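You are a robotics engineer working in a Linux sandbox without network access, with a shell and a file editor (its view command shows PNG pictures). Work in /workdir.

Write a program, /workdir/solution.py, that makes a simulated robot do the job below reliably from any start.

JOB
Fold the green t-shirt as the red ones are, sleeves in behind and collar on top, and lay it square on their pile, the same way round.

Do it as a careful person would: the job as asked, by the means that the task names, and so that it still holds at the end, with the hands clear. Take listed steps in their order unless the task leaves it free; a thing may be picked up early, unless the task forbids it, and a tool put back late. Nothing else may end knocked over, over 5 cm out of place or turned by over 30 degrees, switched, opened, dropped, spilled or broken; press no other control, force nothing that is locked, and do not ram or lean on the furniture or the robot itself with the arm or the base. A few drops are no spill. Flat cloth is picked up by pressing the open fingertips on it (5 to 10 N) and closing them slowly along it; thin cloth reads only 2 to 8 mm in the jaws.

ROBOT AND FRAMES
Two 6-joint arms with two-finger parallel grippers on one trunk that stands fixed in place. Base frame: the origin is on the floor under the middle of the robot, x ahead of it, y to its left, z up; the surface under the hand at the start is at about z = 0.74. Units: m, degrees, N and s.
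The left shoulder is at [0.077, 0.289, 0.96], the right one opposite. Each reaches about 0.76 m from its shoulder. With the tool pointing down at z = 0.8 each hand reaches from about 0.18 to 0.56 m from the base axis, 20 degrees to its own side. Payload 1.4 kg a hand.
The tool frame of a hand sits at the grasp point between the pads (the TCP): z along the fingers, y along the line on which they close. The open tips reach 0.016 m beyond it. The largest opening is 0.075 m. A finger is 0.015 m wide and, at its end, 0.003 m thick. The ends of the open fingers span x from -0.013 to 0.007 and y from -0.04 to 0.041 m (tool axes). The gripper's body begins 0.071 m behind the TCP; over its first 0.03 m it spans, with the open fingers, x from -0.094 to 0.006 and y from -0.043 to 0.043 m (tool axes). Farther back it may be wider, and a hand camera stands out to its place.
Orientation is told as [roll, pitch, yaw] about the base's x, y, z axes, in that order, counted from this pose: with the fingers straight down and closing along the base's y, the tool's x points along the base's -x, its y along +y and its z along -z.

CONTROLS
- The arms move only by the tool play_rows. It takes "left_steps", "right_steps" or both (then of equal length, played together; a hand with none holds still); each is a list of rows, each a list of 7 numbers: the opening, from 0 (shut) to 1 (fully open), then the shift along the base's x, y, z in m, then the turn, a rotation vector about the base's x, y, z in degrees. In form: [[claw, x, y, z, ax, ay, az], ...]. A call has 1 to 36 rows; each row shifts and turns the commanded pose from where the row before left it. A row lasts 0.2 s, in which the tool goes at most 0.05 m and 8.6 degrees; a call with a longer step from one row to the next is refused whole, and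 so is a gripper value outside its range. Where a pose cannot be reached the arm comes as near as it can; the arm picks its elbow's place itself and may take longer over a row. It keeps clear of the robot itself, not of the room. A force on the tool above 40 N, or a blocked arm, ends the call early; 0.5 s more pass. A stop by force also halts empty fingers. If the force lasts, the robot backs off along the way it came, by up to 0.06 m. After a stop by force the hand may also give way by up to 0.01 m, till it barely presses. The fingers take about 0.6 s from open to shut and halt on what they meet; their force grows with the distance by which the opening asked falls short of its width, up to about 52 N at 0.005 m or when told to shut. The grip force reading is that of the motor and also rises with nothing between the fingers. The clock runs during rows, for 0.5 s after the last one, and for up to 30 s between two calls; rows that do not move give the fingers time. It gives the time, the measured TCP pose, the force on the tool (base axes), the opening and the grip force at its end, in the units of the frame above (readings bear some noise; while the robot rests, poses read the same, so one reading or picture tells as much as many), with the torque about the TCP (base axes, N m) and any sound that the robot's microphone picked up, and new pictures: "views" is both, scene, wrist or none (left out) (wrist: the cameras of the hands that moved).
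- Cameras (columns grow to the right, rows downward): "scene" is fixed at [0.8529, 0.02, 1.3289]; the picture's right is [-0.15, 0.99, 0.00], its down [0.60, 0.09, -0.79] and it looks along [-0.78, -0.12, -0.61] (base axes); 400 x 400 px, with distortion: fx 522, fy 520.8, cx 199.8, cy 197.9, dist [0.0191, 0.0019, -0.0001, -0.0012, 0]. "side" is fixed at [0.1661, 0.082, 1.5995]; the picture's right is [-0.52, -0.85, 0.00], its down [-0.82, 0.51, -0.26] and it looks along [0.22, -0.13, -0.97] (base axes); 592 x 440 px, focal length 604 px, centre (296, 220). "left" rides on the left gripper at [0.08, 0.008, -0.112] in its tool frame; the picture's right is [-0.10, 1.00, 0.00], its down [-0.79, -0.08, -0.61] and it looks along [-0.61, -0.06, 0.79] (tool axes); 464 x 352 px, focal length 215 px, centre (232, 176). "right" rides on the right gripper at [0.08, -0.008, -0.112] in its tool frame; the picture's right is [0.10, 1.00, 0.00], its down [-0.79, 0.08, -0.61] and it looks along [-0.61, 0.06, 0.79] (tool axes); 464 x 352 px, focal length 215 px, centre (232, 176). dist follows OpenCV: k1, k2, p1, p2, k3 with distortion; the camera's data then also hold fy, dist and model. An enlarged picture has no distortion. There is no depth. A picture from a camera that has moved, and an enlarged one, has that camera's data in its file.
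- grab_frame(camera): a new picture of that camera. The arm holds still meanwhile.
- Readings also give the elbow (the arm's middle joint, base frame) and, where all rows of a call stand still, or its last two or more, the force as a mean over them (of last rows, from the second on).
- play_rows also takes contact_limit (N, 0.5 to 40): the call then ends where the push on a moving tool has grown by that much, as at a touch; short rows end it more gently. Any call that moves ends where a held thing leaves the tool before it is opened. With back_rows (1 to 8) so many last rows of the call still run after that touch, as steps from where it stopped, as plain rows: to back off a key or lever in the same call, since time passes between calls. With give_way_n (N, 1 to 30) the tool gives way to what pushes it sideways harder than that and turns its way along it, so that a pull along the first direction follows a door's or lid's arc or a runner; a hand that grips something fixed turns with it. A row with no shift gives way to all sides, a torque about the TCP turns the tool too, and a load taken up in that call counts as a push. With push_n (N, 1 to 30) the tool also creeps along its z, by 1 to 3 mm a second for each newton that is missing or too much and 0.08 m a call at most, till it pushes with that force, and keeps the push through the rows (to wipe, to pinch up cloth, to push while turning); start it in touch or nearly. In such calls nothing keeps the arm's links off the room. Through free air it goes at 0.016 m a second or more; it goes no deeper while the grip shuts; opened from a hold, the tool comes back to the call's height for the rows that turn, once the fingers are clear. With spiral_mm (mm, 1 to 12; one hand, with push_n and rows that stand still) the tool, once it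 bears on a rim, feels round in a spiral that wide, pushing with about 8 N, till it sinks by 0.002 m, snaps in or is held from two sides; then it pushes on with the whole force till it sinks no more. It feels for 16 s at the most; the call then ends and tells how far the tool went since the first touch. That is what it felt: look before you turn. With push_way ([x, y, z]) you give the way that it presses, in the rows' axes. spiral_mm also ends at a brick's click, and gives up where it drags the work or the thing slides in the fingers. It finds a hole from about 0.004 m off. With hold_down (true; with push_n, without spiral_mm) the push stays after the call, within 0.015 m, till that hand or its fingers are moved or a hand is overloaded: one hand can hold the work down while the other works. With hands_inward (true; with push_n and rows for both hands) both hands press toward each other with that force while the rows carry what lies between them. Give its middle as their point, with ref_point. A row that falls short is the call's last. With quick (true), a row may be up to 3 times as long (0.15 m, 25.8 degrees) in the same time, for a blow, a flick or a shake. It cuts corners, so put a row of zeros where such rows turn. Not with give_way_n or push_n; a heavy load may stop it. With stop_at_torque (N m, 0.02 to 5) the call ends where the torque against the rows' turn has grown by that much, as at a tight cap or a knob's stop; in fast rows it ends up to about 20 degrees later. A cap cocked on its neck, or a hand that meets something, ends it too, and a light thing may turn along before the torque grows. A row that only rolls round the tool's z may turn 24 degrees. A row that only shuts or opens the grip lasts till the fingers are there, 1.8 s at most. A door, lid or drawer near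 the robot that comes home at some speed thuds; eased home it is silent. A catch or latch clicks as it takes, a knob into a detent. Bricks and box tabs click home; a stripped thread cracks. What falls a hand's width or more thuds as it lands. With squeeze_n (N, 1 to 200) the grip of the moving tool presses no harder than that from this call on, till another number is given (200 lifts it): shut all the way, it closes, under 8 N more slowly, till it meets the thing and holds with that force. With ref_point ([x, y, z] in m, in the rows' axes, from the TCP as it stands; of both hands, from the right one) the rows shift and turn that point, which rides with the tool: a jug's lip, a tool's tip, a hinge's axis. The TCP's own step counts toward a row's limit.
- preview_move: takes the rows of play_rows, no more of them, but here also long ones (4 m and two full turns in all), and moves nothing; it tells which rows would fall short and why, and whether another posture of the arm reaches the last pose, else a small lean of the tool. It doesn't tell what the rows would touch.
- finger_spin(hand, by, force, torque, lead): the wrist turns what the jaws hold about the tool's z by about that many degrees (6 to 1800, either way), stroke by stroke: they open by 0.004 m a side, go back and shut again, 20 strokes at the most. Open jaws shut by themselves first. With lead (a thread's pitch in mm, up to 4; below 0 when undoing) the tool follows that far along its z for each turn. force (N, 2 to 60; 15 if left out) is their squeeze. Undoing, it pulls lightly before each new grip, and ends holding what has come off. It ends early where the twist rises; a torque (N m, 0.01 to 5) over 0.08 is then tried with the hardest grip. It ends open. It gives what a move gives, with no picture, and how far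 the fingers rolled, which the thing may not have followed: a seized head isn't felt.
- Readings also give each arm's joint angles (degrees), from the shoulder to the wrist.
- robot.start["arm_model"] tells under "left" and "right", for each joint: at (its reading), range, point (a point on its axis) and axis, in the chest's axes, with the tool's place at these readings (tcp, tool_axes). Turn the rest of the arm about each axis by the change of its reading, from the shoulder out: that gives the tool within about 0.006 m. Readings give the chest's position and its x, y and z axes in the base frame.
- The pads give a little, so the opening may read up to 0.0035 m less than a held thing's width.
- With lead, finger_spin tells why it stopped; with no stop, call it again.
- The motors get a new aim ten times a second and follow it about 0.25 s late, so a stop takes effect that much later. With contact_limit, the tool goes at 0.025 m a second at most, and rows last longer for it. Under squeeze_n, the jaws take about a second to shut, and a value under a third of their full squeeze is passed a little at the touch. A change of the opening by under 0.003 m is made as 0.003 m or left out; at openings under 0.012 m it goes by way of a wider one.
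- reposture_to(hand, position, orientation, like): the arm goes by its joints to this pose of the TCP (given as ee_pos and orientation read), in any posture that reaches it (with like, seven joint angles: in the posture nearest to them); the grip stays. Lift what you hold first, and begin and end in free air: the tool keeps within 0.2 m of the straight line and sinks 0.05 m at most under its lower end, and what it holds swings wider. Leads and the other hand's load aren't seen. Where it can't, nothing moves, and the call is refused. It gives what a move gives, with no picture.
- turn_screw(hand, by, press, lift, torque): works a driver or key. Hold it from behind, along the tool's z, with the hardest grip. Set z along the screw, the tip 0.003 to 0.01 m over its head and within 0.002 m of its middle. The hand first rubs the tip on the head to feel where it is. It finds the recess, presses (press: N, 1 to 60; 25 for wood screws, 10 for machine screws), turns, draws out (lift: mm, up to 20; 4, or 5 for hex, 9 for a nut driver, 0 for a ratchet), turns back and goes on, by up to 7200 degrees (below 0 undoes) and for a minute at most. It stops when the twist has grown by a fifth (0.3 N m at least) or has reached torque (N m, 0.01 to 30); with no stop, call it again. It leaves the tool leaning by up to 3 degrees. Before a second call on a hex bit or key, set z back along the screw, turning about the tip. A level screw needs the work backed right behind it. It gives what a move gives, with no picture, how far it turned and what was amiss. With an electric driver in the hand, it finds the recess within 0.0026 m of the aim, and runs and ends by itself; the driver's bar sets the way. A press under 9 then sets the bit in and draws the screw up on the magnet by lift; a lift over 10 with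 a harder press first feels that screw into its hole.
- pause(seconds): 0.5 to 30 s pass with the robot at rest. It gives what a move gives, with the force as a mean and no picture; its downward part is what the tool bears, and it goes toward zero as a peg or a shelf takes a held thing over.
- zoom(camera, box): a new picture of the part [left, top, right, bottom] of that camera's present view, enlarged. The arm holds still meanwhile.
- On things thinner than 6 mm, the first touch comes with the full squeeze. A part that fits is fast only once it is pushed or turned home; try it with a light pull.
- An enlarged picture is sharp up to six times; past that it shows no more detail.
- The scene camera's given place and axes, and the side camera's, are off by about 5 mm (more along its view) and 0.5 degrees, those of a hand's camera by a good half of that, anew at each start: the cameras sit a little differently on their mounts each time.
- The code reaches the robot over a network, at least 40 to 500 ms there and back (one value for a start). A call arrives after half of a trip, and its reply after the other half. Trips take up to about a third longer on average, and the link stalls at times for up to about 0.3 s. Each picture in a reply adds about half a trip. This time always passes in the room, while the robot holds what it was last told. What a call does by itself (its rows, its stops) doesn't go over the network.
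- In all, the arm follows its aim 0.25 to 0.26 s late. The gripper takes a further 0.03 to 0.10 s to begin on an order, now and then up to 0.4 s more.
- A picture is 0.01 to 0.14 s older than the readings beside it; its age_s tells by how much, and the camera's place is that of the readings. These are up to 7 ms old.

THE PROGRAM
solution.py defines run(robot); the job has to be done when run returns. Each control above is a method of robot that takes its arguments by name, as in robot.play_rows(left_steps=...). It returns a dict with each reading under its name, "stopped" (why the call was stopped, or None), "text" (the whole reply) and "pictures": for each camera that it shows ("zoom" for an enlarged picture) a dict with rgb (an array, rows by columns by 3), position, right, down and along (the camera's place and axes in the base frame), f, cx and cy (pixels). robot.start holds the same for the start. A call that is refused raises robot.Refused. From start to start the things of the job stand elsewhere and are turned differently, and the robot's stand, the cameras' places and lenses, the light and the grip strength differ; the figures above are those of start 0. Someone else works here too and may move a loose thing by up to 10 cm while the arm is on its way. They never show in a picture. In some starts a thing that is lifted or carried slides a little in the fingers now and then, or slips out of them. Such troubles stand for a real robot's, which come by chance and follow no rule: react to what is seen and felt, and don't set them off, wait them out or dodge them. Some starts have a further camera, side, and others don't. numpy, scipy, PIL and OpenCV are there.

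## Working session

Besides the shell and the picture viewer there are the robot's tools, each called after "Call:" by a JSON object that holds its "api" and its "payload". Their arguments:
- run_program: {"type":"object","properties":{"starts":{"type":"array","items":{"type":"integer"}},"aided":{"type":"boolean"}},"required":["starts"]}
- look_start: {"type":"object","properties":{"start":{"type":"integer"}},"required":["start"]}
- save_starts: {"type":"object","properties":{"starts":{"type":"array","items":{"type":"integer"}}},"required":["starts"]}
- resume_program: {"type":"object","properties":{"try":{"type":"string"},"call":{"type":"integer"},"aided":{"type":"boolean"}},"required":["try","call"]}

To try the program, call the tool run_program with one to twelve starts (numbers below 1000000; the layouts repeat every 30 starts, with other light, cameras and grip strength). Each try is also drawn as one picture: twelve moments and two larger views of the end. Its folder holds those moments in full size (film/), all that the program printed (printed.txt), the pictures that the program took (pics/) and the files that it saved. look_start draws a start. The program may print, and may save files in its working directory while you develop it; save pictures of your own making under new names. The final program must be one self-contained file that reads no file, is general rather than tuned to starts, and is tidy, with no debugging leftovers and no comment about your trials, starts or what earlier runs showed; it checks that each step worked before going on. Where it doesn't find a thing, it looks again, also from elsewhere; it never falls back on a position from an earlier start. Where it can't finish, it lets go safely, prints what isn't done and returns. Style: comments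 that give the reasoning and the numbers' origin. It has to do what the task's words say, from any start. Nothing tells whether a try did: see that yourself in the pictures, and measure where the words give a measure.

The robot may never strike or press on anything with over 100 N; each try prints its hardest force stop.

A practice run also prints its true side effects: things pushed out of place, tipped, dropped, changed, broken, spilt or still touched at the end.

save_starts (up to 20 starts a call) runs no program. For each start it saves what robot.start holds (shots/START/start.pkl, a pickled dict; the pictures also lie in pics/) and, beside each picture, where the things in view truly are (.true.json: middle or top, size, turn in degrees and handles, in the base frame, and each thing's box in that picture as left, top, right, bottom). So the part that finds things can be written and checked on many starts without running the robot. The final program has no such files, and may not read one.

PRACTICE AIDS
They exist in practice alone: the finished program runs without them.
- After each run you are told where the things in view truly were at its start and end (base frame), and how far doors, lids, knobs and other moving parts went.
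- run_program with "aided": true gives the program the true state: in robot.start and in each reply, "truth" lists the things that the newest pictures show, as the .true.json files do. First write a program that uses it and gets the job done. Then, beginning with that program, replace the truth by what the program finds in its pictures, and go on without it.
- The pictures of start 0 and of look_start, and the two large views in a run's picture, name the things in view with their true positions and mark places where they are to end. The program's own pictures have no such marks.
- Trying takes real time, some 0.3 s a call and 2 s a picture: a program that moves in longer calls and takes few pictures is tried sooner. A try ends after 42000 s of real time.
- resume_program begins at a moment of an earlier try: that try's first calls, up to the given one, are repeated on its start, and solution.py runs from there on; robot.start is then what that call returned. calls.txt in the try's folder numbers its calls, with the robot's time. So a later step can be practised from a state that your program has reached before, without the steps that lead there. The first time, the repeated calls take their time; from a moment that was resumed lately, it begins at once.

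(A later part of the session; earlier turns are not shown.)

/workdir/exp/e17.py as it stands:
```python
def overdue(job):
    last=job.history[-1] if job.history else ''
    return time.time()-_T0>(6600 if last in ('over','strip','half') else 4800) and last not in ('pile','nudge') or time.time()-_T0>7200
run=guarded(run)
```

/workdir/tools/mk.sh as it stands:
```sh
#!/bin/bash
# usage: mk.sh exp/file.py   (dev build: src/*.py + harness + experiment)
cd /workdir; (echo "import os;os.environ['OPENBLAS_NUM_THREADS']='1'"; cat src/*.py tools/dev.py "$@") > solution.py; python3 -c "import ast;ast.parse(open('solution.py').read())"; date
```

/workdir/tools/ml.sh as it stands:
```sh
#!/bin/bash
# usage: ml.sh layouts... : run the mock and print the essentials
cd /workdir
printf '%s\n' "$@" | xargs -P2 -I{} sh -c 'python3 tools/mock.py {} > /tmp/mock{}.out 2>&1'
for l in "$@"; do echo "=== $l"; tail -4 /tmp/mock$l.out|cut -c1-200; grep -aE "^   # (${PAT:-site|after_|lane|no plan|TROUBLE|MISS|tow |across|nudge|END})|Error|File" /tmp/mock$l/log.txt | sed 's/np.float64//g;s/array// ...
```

```bash
cd /workdir; tools/mk.sh exp/e17.py; timeout 500 tools/ml.sh 0 16 2>&1 | tail -30 | cut -c1-200; python3 tools/final.py /tmp/final.py; cp /tmp/final.py solution.py; md5sum solution.py; diff old/final_033.py /tmp/final.py
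```

```text
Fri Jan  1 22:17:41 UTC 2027
 after_hem 2 0.1393 | lane [0.27 0.03] 0.0 {'left': 0.48, 'right': 0.48} |
 after_side 2 0.1404 | lane [0.27 0.03] 0.0 {'left': 0.39, 'right': 0.39} |
 after_over 2 0.1069 |
 after_strip 2 0.0753 |
 after_half 2 0.0376 | tow [14, 14, 14, 15, 17, 19] 14 40 0.61 |
 after_pile 1 0.0332 | nudge [ 0.037 -0.069] [-0.    -0.029] expect [ 0.003 -0.005] 1.9 |
 after_nudge 1 0.0327 | nudge [ 0.036 -0.069] [ 0.004 -0.012] expect [ 0.002 -0.005] 1.0 | END isn't of the pile's size |

=== 16
!! out of range right 1 None [0.258 0.174 0.903]
!! out of range right 2 None [0.258 0.174 0.903]
Not done: the green shirt isn't folded and on the pile.
time 277.4 calls 290 cpu 10.327835676

 site spread [0.337 0.28 ] -4.0 0.009 |
 site hem [0.313 0.34 ] -14.0 0.001 |
 site side [0.27 0.24] 0.0 0.028 |
 site over [0.304 0.25 ] 8.0 0.0 |
 after_start 2 0.0329 | lane [0.337 0.28 ] -4.0 {'left': 0.39, 'right': 0.39} |
 after_spread 2 0.0999 | lane [0.313 0.34 ] -14.0 {'left': 0.45, 'right': 0.41} |
 after_hem 2 0.14 | lane [0.27 0.24] 0.0 {'left': 0.48, 'right': 0.41} |
 after_side 4 0.1402 | lane [0.304 0.25 ] 8.0 {'left': 0.39, 'right': 0.37} |
 after_over 2 0.1069 | no plan {'left': ([0.492, 0.464]), 'right': ([0.617, 0.181])} | no plan {'left': ([0.492, 0.464]), 'right': ([0.616, 0.174])} |
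 after_strip 2 0.086 |
 after_strip 2 0.0747 | no plan {'left': ([0.501, 0.088]), 'right': ([0.349, 0.059])} | no plan {'left': ([0.501, 0.088]), 'right': ([0.349, 0.059])} | no plan {'left': ([0.349, 0.059]), 'right': ([0.
 after_half 2 0.0378 | tow [127, 118, 109, 101, 92, 82] 82 38 0.75 | tow [127, 118, 109, 101, 92, 82] 92 42 0.75 | tow [127, 118, 109, 101, 92, 82] 101 44 0.75 | tow [127, 118, 109, 101, 92, 82] 109 4
 after_across 2 0.0402 | tow [145, 136, 127, 119, 111, 101] 101 60 0.75 | tow [145, 136, 127, 119, 111, 101] 111 62 0.75 |
 after_pile 1 0.0324 | lane [0.337 0.28 ] -4.0 {'left': 0.39, 'right': 0.39} |
 after_spread 4 0.0999 | lane [0.313 0.34 ] -14.0 {'left': 0.45, 'right': 0.41} | END isn't folded and on the pile |

never used: {'_': 416}
2054 lines; longest [(132, 959), (132, 744), (131, 1374), (131, 1363), (131, 1304), (131, 588), (130, 2014), (130, 1458), (130, 822), (130, 530), (129, 1693), (129, 1086)]
29dfdcacf2403c14b0884a5a43fad243  solution.py
619c619,620
<             poses = [forward(hand, q) for q in np.array([np.interp(fine, knots, joint) for joint in route.T]).T]
---
>             postures = np.array([np.interp(fine, knots, joint) for joint in route.T]).T
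>             poses = [forward(hand, q) for q in postures]
626c627,629
<             rows = np.maximum(rows, np.maximum(shift / (0.2 * speed), turn / min(20, max(8, 45 * speed))))
---
>             # An empty hand that brakes hard with its elbow nearly straight may read that as a force.
>             pace = speed if self.holds(hand) else np.interp(postures[1:, 2], [33, 48], [0.15, 0.45]).clip(None, speed)
>             rows = np.maximum(rows, np.maximum(shift / (0.2 * pace), turn / np.clip(45 * pace, 8, 20)))
1404a1408,1414
> def covering(box, turn, xy):
>     """A Box turned, and shifted as little as will cover the points; 4 mm of them may be its sides, seen aslant."""
>     box = Box(box.centre, box.yaw + turn, box.size)
>     low, high = np.percentile(box.local(xy), [1, 99], axis=0)
>     return Box(box.world((high - box.size / 2 - 0.004).clip(0) + (low + box.size / 2 + 0.004).clip(None, 0)), box.yaw, box.size)
> 
> 
1736,1737c1746,1748
<             ahead, left, behind, right = (np.median(side[:, k % 2]) for k, side in enumerate(sides))
<             # The turn that fits all four sides best.
---
>             ahead, left, behind, right = edges = [np.median(side[:, k % 2]) for k, side in enumerate(sides)]
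>             # The turn that fits all four sides best, without the spurs and steps that lie over 12 mm off them.
>             sides = [side[np.abs(side[:, k % 2] - edges[k]) <= 0.012] for k, side in enumerate(sides)]
1784c1795
<         grid = Grid(self.pile.centre, 0.28, 0.002)
---
>         grid, bare = Grid(self.pile.centre, 0.28, 0.002), self.bare_pile
1785a1797
>         red = grid.xy[cv2.morphologyEx((top.red & ~top.shirt).astype(np.uint8), cv2.MORPH_OPEN, disc(2)) > 0]
1788,1796c1800,1808
<         else:
<             bare = self.bare_pile
<             red = bare.local(grid.xy[cv2.morphologyEx((top.red & ~top.shirt).astype(np.uint8), cv2.MORPH_OPEN, disc(2)) > 0])
<             if len(red) > 200:
<                 low, high = np.percentile(red, [1, 99], axis=0)
<                 shift = (high - bare.size / 2 - 0.004).clip(0) + (low + bare.size / 2 + 0.004).clip(None, 0)
<                 shift -= np.clip(shift / 2, -0.01, 0.01)
<                 if norm(shift) > norm(bare.local(self.pile.centre)):
<                     self.pile = Box(bare.world(shift), bare.yaw, bare.size)
---
>         elif len(red) > 200:
>             shift = bare.local(covering(bare, 0, red).centre)
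>             if norm(shift) > 0.03:
>                 # The whole pile has been moved, and may be turned too. The right turn leaves least of it over bare table.
>                 table = grid.xy[top.seen & ~patch(top.red | top.shirt, grid, 0.03)[0]]
>                 self.pile = self.bare_pile = min((covering(bare, turn, red) for turn in sorted(range(-30, 31, 2), key=abs)),
>                                                  key=lambda box: (box.depth(table) > 0).sum() + (box.depth(red) < 0).sum())
>             elif norm(shift := shift - np.clip(shift / 2, -0.01, 0.01)) > norm(bare.local(self.pile.centre)):
>                 self.pile = Box(bare.world(shift), bare.yaw, bare.size)
```

```bash
cd /workdir; timeout 550 python3 tools/mockf.py 7 2>&1 | tail -5 | cut -c1-200; sed -n 1,440p /tmp/final.py
```

```text
    M=Mock(sys.argv[1])
  File "/workdir/tools/mockf.py", line 12, in __init__
    c,yaw,heap=LAY[lay];s.pile=Box(c,yaw,(0.229,0.189));s.table=Box(s.pile.world([0.185,0.35]),yaw,(0.8,1.12))
               ~~~^^^^^
KeyError: '7'
"""Folds the green t-shirt as the red ones are and lays it on their pile.

The joints read some degrees off, so the hand cameras first look round the table, and
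the arms are calibrated from how those pictures fit together. Then, step by step:

  spread    hang the shirt from a tip, and lay it down by that and by what hung lowest
  sleeves   if it has come down aslant, lay it down again by both sleeves
  hem       lay it flat and face up by its hem corners
  side      lay it across, with its collar to the right
  over      turn it over by one fold line, so that the side beyond falls on its back
  strip     fold the other side and its sleeve onto the back
  half      fold the collar's end over to the hem, so that the collar is on top
  across    if the right hand can't reach it, draw it nearer with the left
  pile      tow it up onto the pile, the same way round as the red shirts
  nudge     draw a corner till it lies square

After each step the shirt's outline is found anew, and the next step is chosen from what
that shows. So a slip, a miss or a shirt that has been moved only leads to another step,
and a corner that lies too far for one hand is first drawn nearer by the other.
Lengths are in m and angles in degrees, in the base frame unless it is said otherwise.
"""
import itertools
import math
import re
from contextlib import suppress

import cv2
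import numpy as np
from scipy.ndimage import gaussian_filter1d
from scipy.spatial.transform import Rotation

TABLE = 0.74        # height of the table top, as the task gives it
HANDS = ("left", "right")
SIDE = {"left": 1, "right": -1}
OTHER = {"left": "right", "right": "left"}


class Trouble(Exception):
    """A step did not work; the text says which."""


class Miss(Trouble):
    """The cloth was not taken up. It lies as it did, and the hands are above it."""


# ---------------------------------------------------------------- geometry

def rx(deg):
    c, s = math.cos(math.radians(deg)), math.sin(math.radians(deg))
    return np.array([[1, 0, 0], [0, c, -s], [0, s, c]])


def ry(deg):
    c, s = math.cos(math.radians(deg)), math.sin(math.radians(deg))
    return np.array([[c, 0, s], [0, 1, 0], [-s, 0, c]])


def rz(deg):
    c, s = math.cos(math.radians(deg)), math.sin(math.radians(deg))
    return np.array([[c, -s, 0], [s, c, 0], [0, 0, 1]])


def turned(points, deg):
    """Points in the plane, turned about the origin."""
    return np.asarray(points, float) @ rz(deg)[:2, :2].T


def heading(v):
    return math.degrees(math.atan2(v[1], v[0]))


def way(deg):
    return turned([1, 0], deg)


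def wrap(deg, period=360):
    return (deg + period / 2) % period - period / 2


def norm(v):
    return np.linalg.norm(v, axis=-1)


def unit(v):
    return v / (norm(v)[..., None] + 1e-12)


def at(xy, z):
    return np.array([xy[0], xy[1], z])


# ---------------------------------------------------------------- the arms
# Link sizes and joint ranges are those of robot.start["arm_model"], with its
# empty third joint left out. Both arms are alike but for the joints' signs.

LOW = np.array([-148, -88, 2, -88, 2, -118])
HIGH = np.array([173, 118, 175, 88, 178, 118])
UPPER_ARM = 0.264
FOREARM = np.array([0.245, 0, 0.06])
WRIST = 0.074
TOOL = np.array([0.044, 0, 0.1663])     # from the wrist's centre to the TCP
FLANGE = np.array([[0, 0, 1], [0, 1, 0], [-1, 0, 0]])
TIP = np.array([-0.003, 0, 0.016])      # from the TCP to the middle of the fingertips
DOWN = np.diag([-1, 1, -1])             # tool axes with the fingers straight down
SHOULDER = {hand: np.array([0.06, 0.3 * SIDE[hand], 0.96]) for hand in HANDS}


def chain(hand, q):
    """Shoulder, elbow, both wrist joints and TCP, and the tool's axes."""
    R = rz(-SIDE[hand] * q[0])
    shoulder = SHOULDER[hand] + 0.02 * R[:, 0]
    R = R @ ry(q[1])
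    elbow = shoulder + UPPER_ARM * R[:, 2]
    R = R @ ry(q[2] - 90)
    wrist = elbow + R @ FOREARM
    R = R @ ry(q[3])
    centre = wrist + WRIST * R[:, 0]
    R = R @ rz(SIDE[hand] * (q[4] - 90)) @ rx(-SIDE[hand] * q[5]) @ FLANGE
    return np.array([shoulder, elbow, wrist, centre, centre + R @ TOOL]), R


def forward(hand, q):
    joints, R = chain(hand, q)
    return joints[-1], R


def inverse(hand, p, R):
    """Joint angles (elbow up) for a tool pose; None where the arm is too short."""
    w = p - R @ TOOL - SHOULDER[hand]
    azimuth = heading(w)
    M = rz(-azimuth) @ R @ FLANGE.T
    pitch = (math.atan2(-M[2, 0], M[0, 0]) + math.pi / 2) % math.tau - math.pi / 2
    out = math.hypot(w[0], w[1]) - 0.02 - WRIST * math.cos(pitch)
    up = w[2] + WRIST * math.sin(pitch)
    d, fore = math.hypot(out, up), math.hypot(*FOREARM)
    if not 0.03 < d < UPPER_ARM + fore:
        return None
    lift = math.atan2(out, up) - math.acos((UPPER_ARM**2 + d * d - fore**2) / (2 * UPPER_ARM * d))
    bend = math.acos((d * d - UPPER_ARM**2 - fore**2) / (2 * UPPER_ARM * fore))
    bend += math.atan2(FOREARM[2], FOREARM[0])
    s = SIDE[hand]
    return np.degrees([-s * math.radians(azimuth), lift, bend, pitch - lift - bend + math.pi / 2,
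                       math.pi / 2 + s * math.asin(max(-1, min(1, M[1, 0]))),
                       -s * math.atan2(-M[1, 2], M[1, 1])])


def lever(hand, q):
    """How hard the arm's own weight turns each joint, about 1 at full stretch."""
    (shoulder, elbow, wrist, _, tcp), R = chain(hand, q)
    out = rz(-SIDE[hand] * q[0])[:, 0]
    mass = tcp - R @ [0.044, 0, 0.09]
    return np.array([0, (mass + 0.5 * elbow - 1.5 * shoulder) @ out / 0.5, (mass - elbow) @ out / 0.3,
                     (mass - wrist) @ out / 0.15, math.cos(math.radians(q[4])), 0])


# Balls (tool axes, radius) round the fingers, the housing and the camera.
GRIPPER_BALLS = np.array([
    [0, 0, 0.01, 0.02], [0, 0.035, -0.045, 0.018], [0, -0.035, -0.045, 0.018], [-0.044, 0, -0.11, 0.054],
    [-0.005, 0.045, -0.09, 0.02], [-0.005, -0.045, -0.09, 0.02], [-0.085, 0.045, -0.095, 0.011],
    [-0.085, -0.045, -0.095, 0.011], [0.085, 0, -0.12, 0.025]])


def body(hand, q):
    """Balls (centres, radii) that cover the gripper, the wrist, the arm back to
    the shoulder and, last, the motor that stands out from the wrist."""
    (shoulder, elbow, wrist, centre, tcp), R = chain(hand, q)
    motor = centre + 0.065 * rz(-SIDE[hand] * q[0]) @ ry(q[1] + q[2] + q[3] - 90)[:, 2]
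    arm = [centre, *np.linspace(wrist, elbow, 5), *np.linspace(elbow, shoulder, 5)[1:], motor]
    return np.vstack([tcp + GRIPPER_BALLS[:, :3] @ R.T, arm]), np.r_[GRIPPER_BALLS[:, 3], [0.06] * 10, 0.028]


def gap(postures):
    """The least distance between the two arms."""
    (a, a_radii), (b, b_radii) = (body(hand, postures[hand]) for hand in HANDS)
    return (norm(a[:, None] - b) - a_radii[:, None] - b_radii).min()


def strain(hand, q, force):
    """How far beyond q the motors must aim for the fingertips to push with `force`.
    The joints are springs: 80 N m a radian in the arm, 10 in the wrist."""
    def tip(q):
        p, R = forward(hand, q)
        return p + R @ TIP
    travel = np.array([tip(q + step) - tip(q) for step in np.eye(6) * 0.01]) / math.radians(0.01)
    return np.degrees(travel @ force / [80, 80, 80, 10, 10, 10])


# ---------------------------------------------------------------- pictures

class Grid:
    """A raster on the table, seen from above with the robot at the bottom."""

    def __init__(self, centre, half, step):
        self.corner, self.step = np.asarray(centre, float)[:2] + half, step
        rows, cols = np.round(2 * np.broadcast_to(half, 2) / step).astype(int)
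        self.shape = (rows, cols)
        self.xy = self.to_xy(np.dstack(np.meshgrid(np.arange(cols), np.arange(rows)))).astype(np.float32)

    def to_xy(self, px):
        return self.corner - np.asarray(px, float)[..., ::-1] * self.step

    def to_px(self, xy):
        return ((self.corner - np.asarray(xy, float)[..., :2]) / self.step)[..., ::-1]

    def look_up(self, image, xy):
        px = np.round(self.to_px(xy)).astype(int)
        return image[px[..., 1].clip(0, self.shape[0] - 1), px[..., 0].clip(0, self.shape[1] - 1)]

    def fill(self, polygon):
        mask = np.zeros(self.shape, np.uint8)
        return cv2.fillPoly(mask, [np.round(self.to_px(polygon) * 8).astype(np.int32)], 1, shift=3)


class View:
    """One picture with its camera. R and C (axes and place) are set by Calibration.place."""

    # Outline of the half open gripper in its own camera's picture, with some 8 px to spare.
    GRIPPER = np.array([[196, 140], [268, 140], [325, 225], [372, 255], [385, 352], [80, 352], [92, 255], [140, 225]])

    def __init__(self, camera, picture, q=None):
        self.camera, self.q, self.rgb = camera, q, picture["rgb"]
        self.K = np.array([[picture["f"], 0, picture["cx"] - 0.5],
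                           [0, picture.get("fy", picture["f"]), picture["cy"] - 0.5], [0, 0, 1]])
        if "dist" in picture:
            self.rgb = cv2.undistort(self.rgb, self.K, np.array(picture["dist"], float))
        self.R = self.read_R = np.array([picture["right"], picture["down"], picture["along"]]).T
        self.C = self.read_C = np.array(picture["position"])
        self.free = np.full(self.rgb.shape[:2], 255, np.uint8)
        if q is not None:
            cv2.fillPoly(self.free, [self.GRIPPER], 0)

    def hide(self, centres, radii):
        """Leaves out the parts of the picture that balls cover."""
        u, v = np.meshgrid(*(np.arange(2, side, 4) for side in self.free.shape[::-1]))
        rays = unit(np.dstack([u, v, np.ones_like(u)]) @ np.linalg.inv(self.K).T @ self.R.T)
        along = (rays @ (centres - self.C).T).clip(0)
        covered = (norm(centres - self.C)**2 - along**2 < (radii + 0.015)**2).any(2)
        self.free[cv2.resize(covered.astype(np.uint8), self.free.shape[::-1]) > 0] = 0

    def warp(self, image, grid, z=TABLE):
        """The image laid onto the level plane at height z."""
        x, y = grid.corner - self.C[:2]
        A = np.array([[0, -grid.step, x], [-grid.step, 0, y], [0, 0, z - self.C[2]]])
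        return cv2.warpPerspective(image, self.K @ self.R.T @ A, grid.shape[::-1],
                                   flags=cv2.INTER_LINEAR | cv2.WARP_INVERSE_MAP)

    def slant(self, grid):
        """Tangent of the angle between each cell's line of sight and the vertical."""
        return np.hypot(grid.xy[..., 0] - self.C[0], grid.xy[..., 1] - self.C[1]) / (self.C[2] - TABLE)

    def sees(self, grid, slant, z=TABLE):
        ahead = (grid.xy - self.C[:2]) @ self.R[:2, 2] + (z - self.C[2]) * self.R[2, 2] > 0
        return ahead & (self.warp(self.free, grid, z) > 250) & (self.slant(grid) < slant)

    def rays(self, xy):
        """Directions to points on the table, in the camera's axes."""
        return unit((np.c_[xy, np.full(len(xy), TABLE)] - self.C) @ self.R)


def chroma(rgb):
    """Log green/red and green/blue, which shade leaves alone, and log brightness."""
    r, g, b = np.moveaxis(np.log(cv2.GaussianBlur(rgb, (0, 0), 0.7).astype(np.float32) + 3), -1, 0)
    return g - r, g - b, g


def stir(before, after):
    """By about how many pixels the edges above the gripper have moved between two of a hand's pictures."""
    a, b = (cv2.GaussianBlur(np.log(rgb[:140, :, 0] + np.float32(20)), (0, 0), 2) for rgb in (before, after))
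    slope = np.hypot(*np.gradient(a))
    edges = slope >= np.percentile(slope, 97)
    return np.abs(b - a - np.median(b - a))[edges].mean() / (slope[edges].mean() + 0.002)


# ---------------------------------------------------------------- calibration

class Calibration:
    """Where the hands and cameras truly are, from how the pictures fit together.

    The joints read some degrees off, which is a few centimetres at the table.
    The unknowns x are found by Gauss-Newton steps so that lines of sight to
    the same feature meet and the wood's grain lies on the table's plane.
    """

    # Expected spread of the unknowns (degrees, m), after the task's figures.
    # Each arm: six joint offsets, its camera's turn and shift, its own shift.
    ARM = [0.8, 1, 1, 2.5, 1.5, 3] + [0.35] * 3 + [0.002] * 3 + [0.006] * 3
    FIXED = [0.5] * 3 + [0.005] * 3
    SPREAD = np.array(ARM * 2 + FIXED * 2 + [0.4] * 4)
    FIRST = {"left": 0, "right": 15, "scene": 30, "side": 36}
    SAG = 0.5                                   # degrees a joint gives at full stretch, to begin with
    HOME = np.array([30, 35, 85, 60, 90, 30])   # a posture in the middle of the work

    def __init__(self):
        self.x = np.zeros(len(self.SPREAD))

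    def offset(self, hand, q):
        """What has to be added to the joints' readings."""
        first = self.FIRST[hand]
        return self.x[first:first + 6] + np.r_[0, self.SAG + self.x[42:], 0] * lever(hand, q)

    def shift(self, hand):
        """The arm's shift as a whole. The TCP reads nearly right in mid-work whatever
        the joints' offsets are, so the shift is expected to make up for them there."""
        first = self.FIRST[hand]
        drift = forward(hand, self.HOME + self.x[first:first + 6])[0] - forward(hand, self.HOME)[0]
        return self.x[first + 12:first + 15] - drift

    def place(self, view):
        first = self.FIRST[view.camera] + (0 if view.q is None else 6)
        turn = Rotation.from_rotvec(self.x[first:first + 3], degrees=True).as_matrix()
        move = self.x[first + 3:first + 6]
        if view.q is None:
            view.R, view.C = turn @ view.read_R, view.read_C + move
        else:
            p0, R0 = forward(view.camera, view.q)
            p, R = forward(view.camera, view.q + self.offset(view.camera, view.q))
            view.R = R @ turn @ R0.T @ view.read_R
            view.C = p + self.shift(view.camera) + R @ (R0.T @ (view.read_C - p0) + move)
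        return view

    def jacobian(self, view):
        """The camera's turn and shift for one spread of each unknown."""
        x, first = self.x.copy(), self.FIRST[view.camera]
        R, C = self.place(view).R, view.C
        J = np.zeros((6, len(x)))
        for k in range(first, first + 6) if view.q is None else [*range(first, first + 15), 42, 43, 44, 45]:
            self.x = x.copy()
            self.x[k] += 0.01 * self.SPREAD[k]
            D = self.place(view).R @ R.T
            J[:, k] = np.r_[D[2, 1], D[0, 2], D[1, 0], view.C - C] / 0.01
        self.x = x
        self.place(view)
        return J

    def fit(self, views):
        """Returns how many pairs of sight lines meet within 3 mm."""
        matches = match_features([self.place(view) for view in views])
        for step, slack in enumerate([0.01, 0.006, 0.004, 0.003, 0.002, 0.002] + [0.0015] * 4):
            J = np.array([self.jacobian(view) for view in views])
            H, g, gaps = sight_line_terms(views, J, matches, slack)
            if step >= 7:   # the grain repeats every few cm, so it only helps from close by
                H, g = (a + b for a, b in zip((H, g), grain_terms(views, J)))
            self.x = self.x - np.linalg.solve(H + np.eye(len(g)), g + self.x / self.SPREAD) * self.SPREAD
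        for view in views:
            self.place(view)
        return int((np.abs(gaps) < 0.003).sum())


def match_features(views):
    """Rows of (view, view, ray, ray) for features seen twice. They are described in
    the top view, where they keep their size and turn from picture to picture."""
    grid = Grid((0.45, 0), (0.55, 0.9), 0.002)
    sift = cv2.SIFT_create(contrastThreshold=0.006, edgeThreshold=12)
    found = []
    for index, view in enumerate(views):
        seen = cv2.erode(view.sees(grid, 1.5).astype(np.uint8), np.ones((15, 15)))
        x, y, w, h = cv2.boundingRect(seen)
        if min(w, h) < 30:
            continue
        grey = np.log(view.warp(view.rgb, grid)[y:y + h, x:x + w].mean(2, dtype=np.float32) + 8)
        grey = cv2.GaussianBlur(grey, (0, 0), 1) - cv2.blur(grey, (61, 61))
        grey = (grey * 150 + 128).clip(0, 255).astype(np.uint8)
        upright = {key.pt: cv2.KeyPoint(*key.pt, key.size, 0, key.response, key.octave)
                   for key in sift.detect(grey, seen[y:y + h, x:x + w])}
        if len(upright) >= 5:
            keys, looks = sift.compute(grey, list(upright.values()))
            found.append((index, grid.to_xy(np.array([key.pt for key in keys]) + (x, y)), looks))
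    rows = [np.zeros((0, 8))]
    for (i, a, looks_a), (j, b, looks_b) in itertools.combinations(found, 2):
        unlike = np.sqrt(np.abs((looks_a**2).sum(1)[:, None] + (looks_b**2).sum(1) - 2 * looks_a @ looks_b.T))
        unlike[norm(a[:, None] - b) > 0.08] = 600       # farther apart than the readings can err
        partner = unlike.argmin(1)
        best, second = np.partition(unlike, 1, axis=1)[:, :2].T
        good = (best < 0.78 * second) & (best < 230) & (unlike.argmin(0)[partner] == np.arange(len(a)))
        if good.sum() >= 4:
            rows.append(np.c_[np.tile([i, j], (good.sum(), 1)),
                              views[i].rays(a[good]), views[j].rays(b[partner[good]])])
    return np.concatenate(rows)


def sight_line_terms(views, J, matches, slack):
    """Normal equations for the gaps between matched sight lines (Cauchy weights)."""
    R, C = np.array([v.R for v in views]), np.array([v.C for v in views])
    i, j = matches[:, :2].T.astype(int)
    a, b = np.einsum("nij,nj->ni", R[i], matches[:, 2:5]), np.einsum("nij,nj->ni", R[j], matches[:, 5:])
    sine, across, base = norm(np.cross(a, b)) + 1e-9, unit(np.cross(a, b)), C[j] - C[i]
    to_a = a * ((np.cross(base, b) * across).sum(1) / sine)[:, None]
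    to_b = b * ((np.cross(base, a) * across).sum(1) / sine)[:, None]
    gaps = (base * across).sum(1)
    slopes = (np.einsum("ni,nik->nk", np.c_[np.cross(to_b, across), across], J[j])
              - np.einsum("ni,nik->nk", np.c_[np.cross(to_a, across), across], J[i]))
    on_table = np.abs(C[i, 2] + to_a[:, 2] - TABLE - 0.03) < 0.07 + 5 * slack
    weight = (sine > 0.08) * on_table / (1 + (gaps / slack)**2) / 0.003**2
    return slopes.T @ (slopes * weight[:, None]), slopes.T @ (weight * gaps), gaps


def grain_terms(views, J):
    """Normal equations for how each view's wood grain differs from the mean of all."""
    grid = Grid((0.5, 0), (0.5, 0.9), 0.004)
    xy = grid.xy[::2, ::2].reshape(-1, 2)
    count, mean, samples = np.full((len(xy), 1), 1e-9), np.zeros((len(xy), 3)), []
    for view, J_view in zip(views, J):
        wood = view.sees(grid, 1.3) & (view.warp(colours(view)[..., 2], grid) > 0.98)
        cells = np.flatnonzero(cv2.erode(wood.astype(np.uint8), np.ones((13, 13)))[::2, ::2])
        if len(cells) < 100:
            continue
        grain = view.warp(np.log(view.rgb[..., 2] + np.float32(3)), grid)    # blue shows the grain best
        grain = cv2.GaussianBlur(grain, (0, 0), 1.3) - cv2.GaussianBlur(grain, (0, 0), 3.5)
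        grain = np.dstack([grain, *np.gradient(grain, -grid.step)])[::2, ::2].reshape(-1, 3)[cells]
        grain /= grain[:, 0].std()
        samples.append((view, J_view, cells, grain[:, 0]))
        count[cells] += 1
        mean[cells] += grain
    mean /= count
    slopes, mean_slopes = [], np.zeros((len(xy), J.shape[2]))
    for view, J_view, cells, _ in samples:
        sight, rise = np.c_[xy[cells], np.full(len(cells), TABLE)] - view.C, mean[cells, 1:]
        normal = np.c_[rise, -(rise * sight[:, :2]).sum(1) / sight[:, 2]]
        slopes.append(-np.c_[np.cross(sight, normal), normal] @ J_view)
        mean_slopes[cells] += slopes[-1] / count[cells]
    H, g = np.zeros((J.shape[2],) * 2), np.zeros(J.shape[2])
    for (_, _, cells, value), slope in zip(samples, slopes):
        miss, slope = value - mean[cells, 0], slope - mean_slopes[cells]
        weight = 0.3 / (1 + (miss / 0.5)**2)    # low, as neighbouring cells err together
        H += slope.T @ (slope * weight[:, None])
        g += slope.T @ (weight * miss)
    return H, g


# ---------------------------------------------------------------- moving

# The platform that bears the arms: its front, top and half width, and how far each ball
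# of `body` must keep from it. These are the bounds at which preview_move objects.
PLATFORM = np.array([0.175, 0.93, 0.45])
PLATFORM_MARGINS = np.array([0.025, 0, 0, 0.072, 0, 0, 0, 0, 0.016, 0.072, 0.05, 0.05, 0.05, 0])
WRIST_TURN = 105    # the last joint's range, less what its offset may take
CLEAR = 0.02        # the gap between the arms below which the robot may refuse to go on
PARKED = np.array([-5, -5, 95, 80, 90, 0], float)      # high, drawn in, before its own shoulder
```

```bash
cd /workdir; grep -n "LAY *=" -A3 tools/mockf.py tools/mock.py | cut -c1-400; grep -n "out of range" -B6 -A3 tools/mockf.py | cut -c1-220; for l in 0 27 16; do echo "== new $l"; timeout 170 python3 tools/mockf.py $l 2>&1 | tail -4 | cut -c1-200; done; cp /tmp/final.py /tmp/final_new.py; cp old/final_033.py /tmp/final.py; echo "== old 16"; timeout 170 python3 tools/mockf.py 16 2>&1 | tail -4 | cut -c1-200; cp /tmp/final_new.py /tmp/final.py
```

```text
tools/mockf.py:7:LAY={'0':((0.41,-0.431),0,(0.44,0.03)),'2':((0.51,-0.73),0,(0.47,-0.3)),'9':((0.36,-0.48),0,(0.33,-0.03)),'27':((0.46,-0.73),0,(0.48,-0.35)),
tools/mockf.py-8- '10':((0.126,-0.595),-45,(0.39,-0.32)),'16':((0.725,-0.08),45,(0.45,0.225)),'25':((0.80,-0.15),45,(0.54,0.12)),'20':((0.731,0.41),90,(0.32,0.36))}
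tools/mockf.py-9-class Mock:
tools/mockf.py-10-    class Refused(Exception): pass
--
tools/mock.py:7:LAY={'0':((0.41,-0.431),0,(0.44,0.03)),'2':((0.51,-0.73),0,(0.47,-0.3)),'9':((0.36,-0.48),0,(0.33,-0.03)),'27':((0.46,-0.73),0,(0.48,-0.35)),
tools/mock.py-8- '10':((0.126,-0.595),-45,(0.39,-0.32)),'16':((0.725,-0.08),45,(0.45,0.225)),'25':((0.80,-0.15),45,(0.54,0.12)),'20':((0.731,0.41),90,(0.32,0.36))}
tools/mock.py-9-class Mock:
tools/mock.py-10-    class Refused(Exception): pass
46-        st={h:np.array(kw[h+'_steps']) for h in HANDS if h+'_steps' in kw};n={len(v) for v in st.values()};assert len(n)==1;n=n.pop();assert 1<=n<=36
47-        for i in range(n):
48-            for h,v in st.items():
49-                r=v[i];m=3 if quick else 1;assert 0<=r[0]<=1 and norm(r[1:4])<=0.05*m and norm(r[4:])<=8.6*m,r
50-                p,R=s.cmd[h];s.cmd[h]=(p+r[1:4],Rotation.from_rotvec(r[4:],degrees=True).as_matrix()@R)
51-                q=inverse(h,*s.cmd[h])
52:                if q is None or (q<LOW-.01).any() or (q>HIGH+.01).any(): print('!! out of range',h,i,q,s.cmd[h][0]);s.cmd[h]=(p,R)
53-                if r[0]>0.05: s.w[h]=r[0]*0.075;s.hold[h]=0
54-                elif s.w[h]>0.004: s.hold[h]=s.cmd[h][0][2]<0.84;s.w[h]=0.003*s.hold[h];s.span=max(0.3,norm(s.cmd['left'][0]-s.cmd['right'][0])+0.05)
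55-                c,rad=body(h,inverse(h,*s.actual(h)))
== new 0
spread hem side over strip half pile nudge nudge nudge spread hem side over strip half pile nudge spread hem side over strip half pile nudge nudge nudge spread hem side over strip half pile nudge Not 
time 712.4000000000002 calls 0 cpu 19.970337383
== new 27
spread hem side over strip half pile nudge nudge nudge spread hem side over strip half pile nudge nudge nudge spread hem side over strip half pile nudge nudge nudge Not done: the green shirt isn't of 
time 644.0000000000006 calls 0 cpu 18.445245881
== new 16
spread hem side over strip strip half across pile spread hem side over strip strip half across pile spread hem side over strip strip half across pile spread hem side over strip strip half across pile 
time 767.0000000000005 calls 0 cpu 24.228308944
== old 16
spread hem side over strip strip half across pile spread hem side over strip strip half across pile spread hem side over strip strip half across pile spread hem side over strip strip half across pile 
time 747.2000000000003 calls 0 cpu 23.752175008
```

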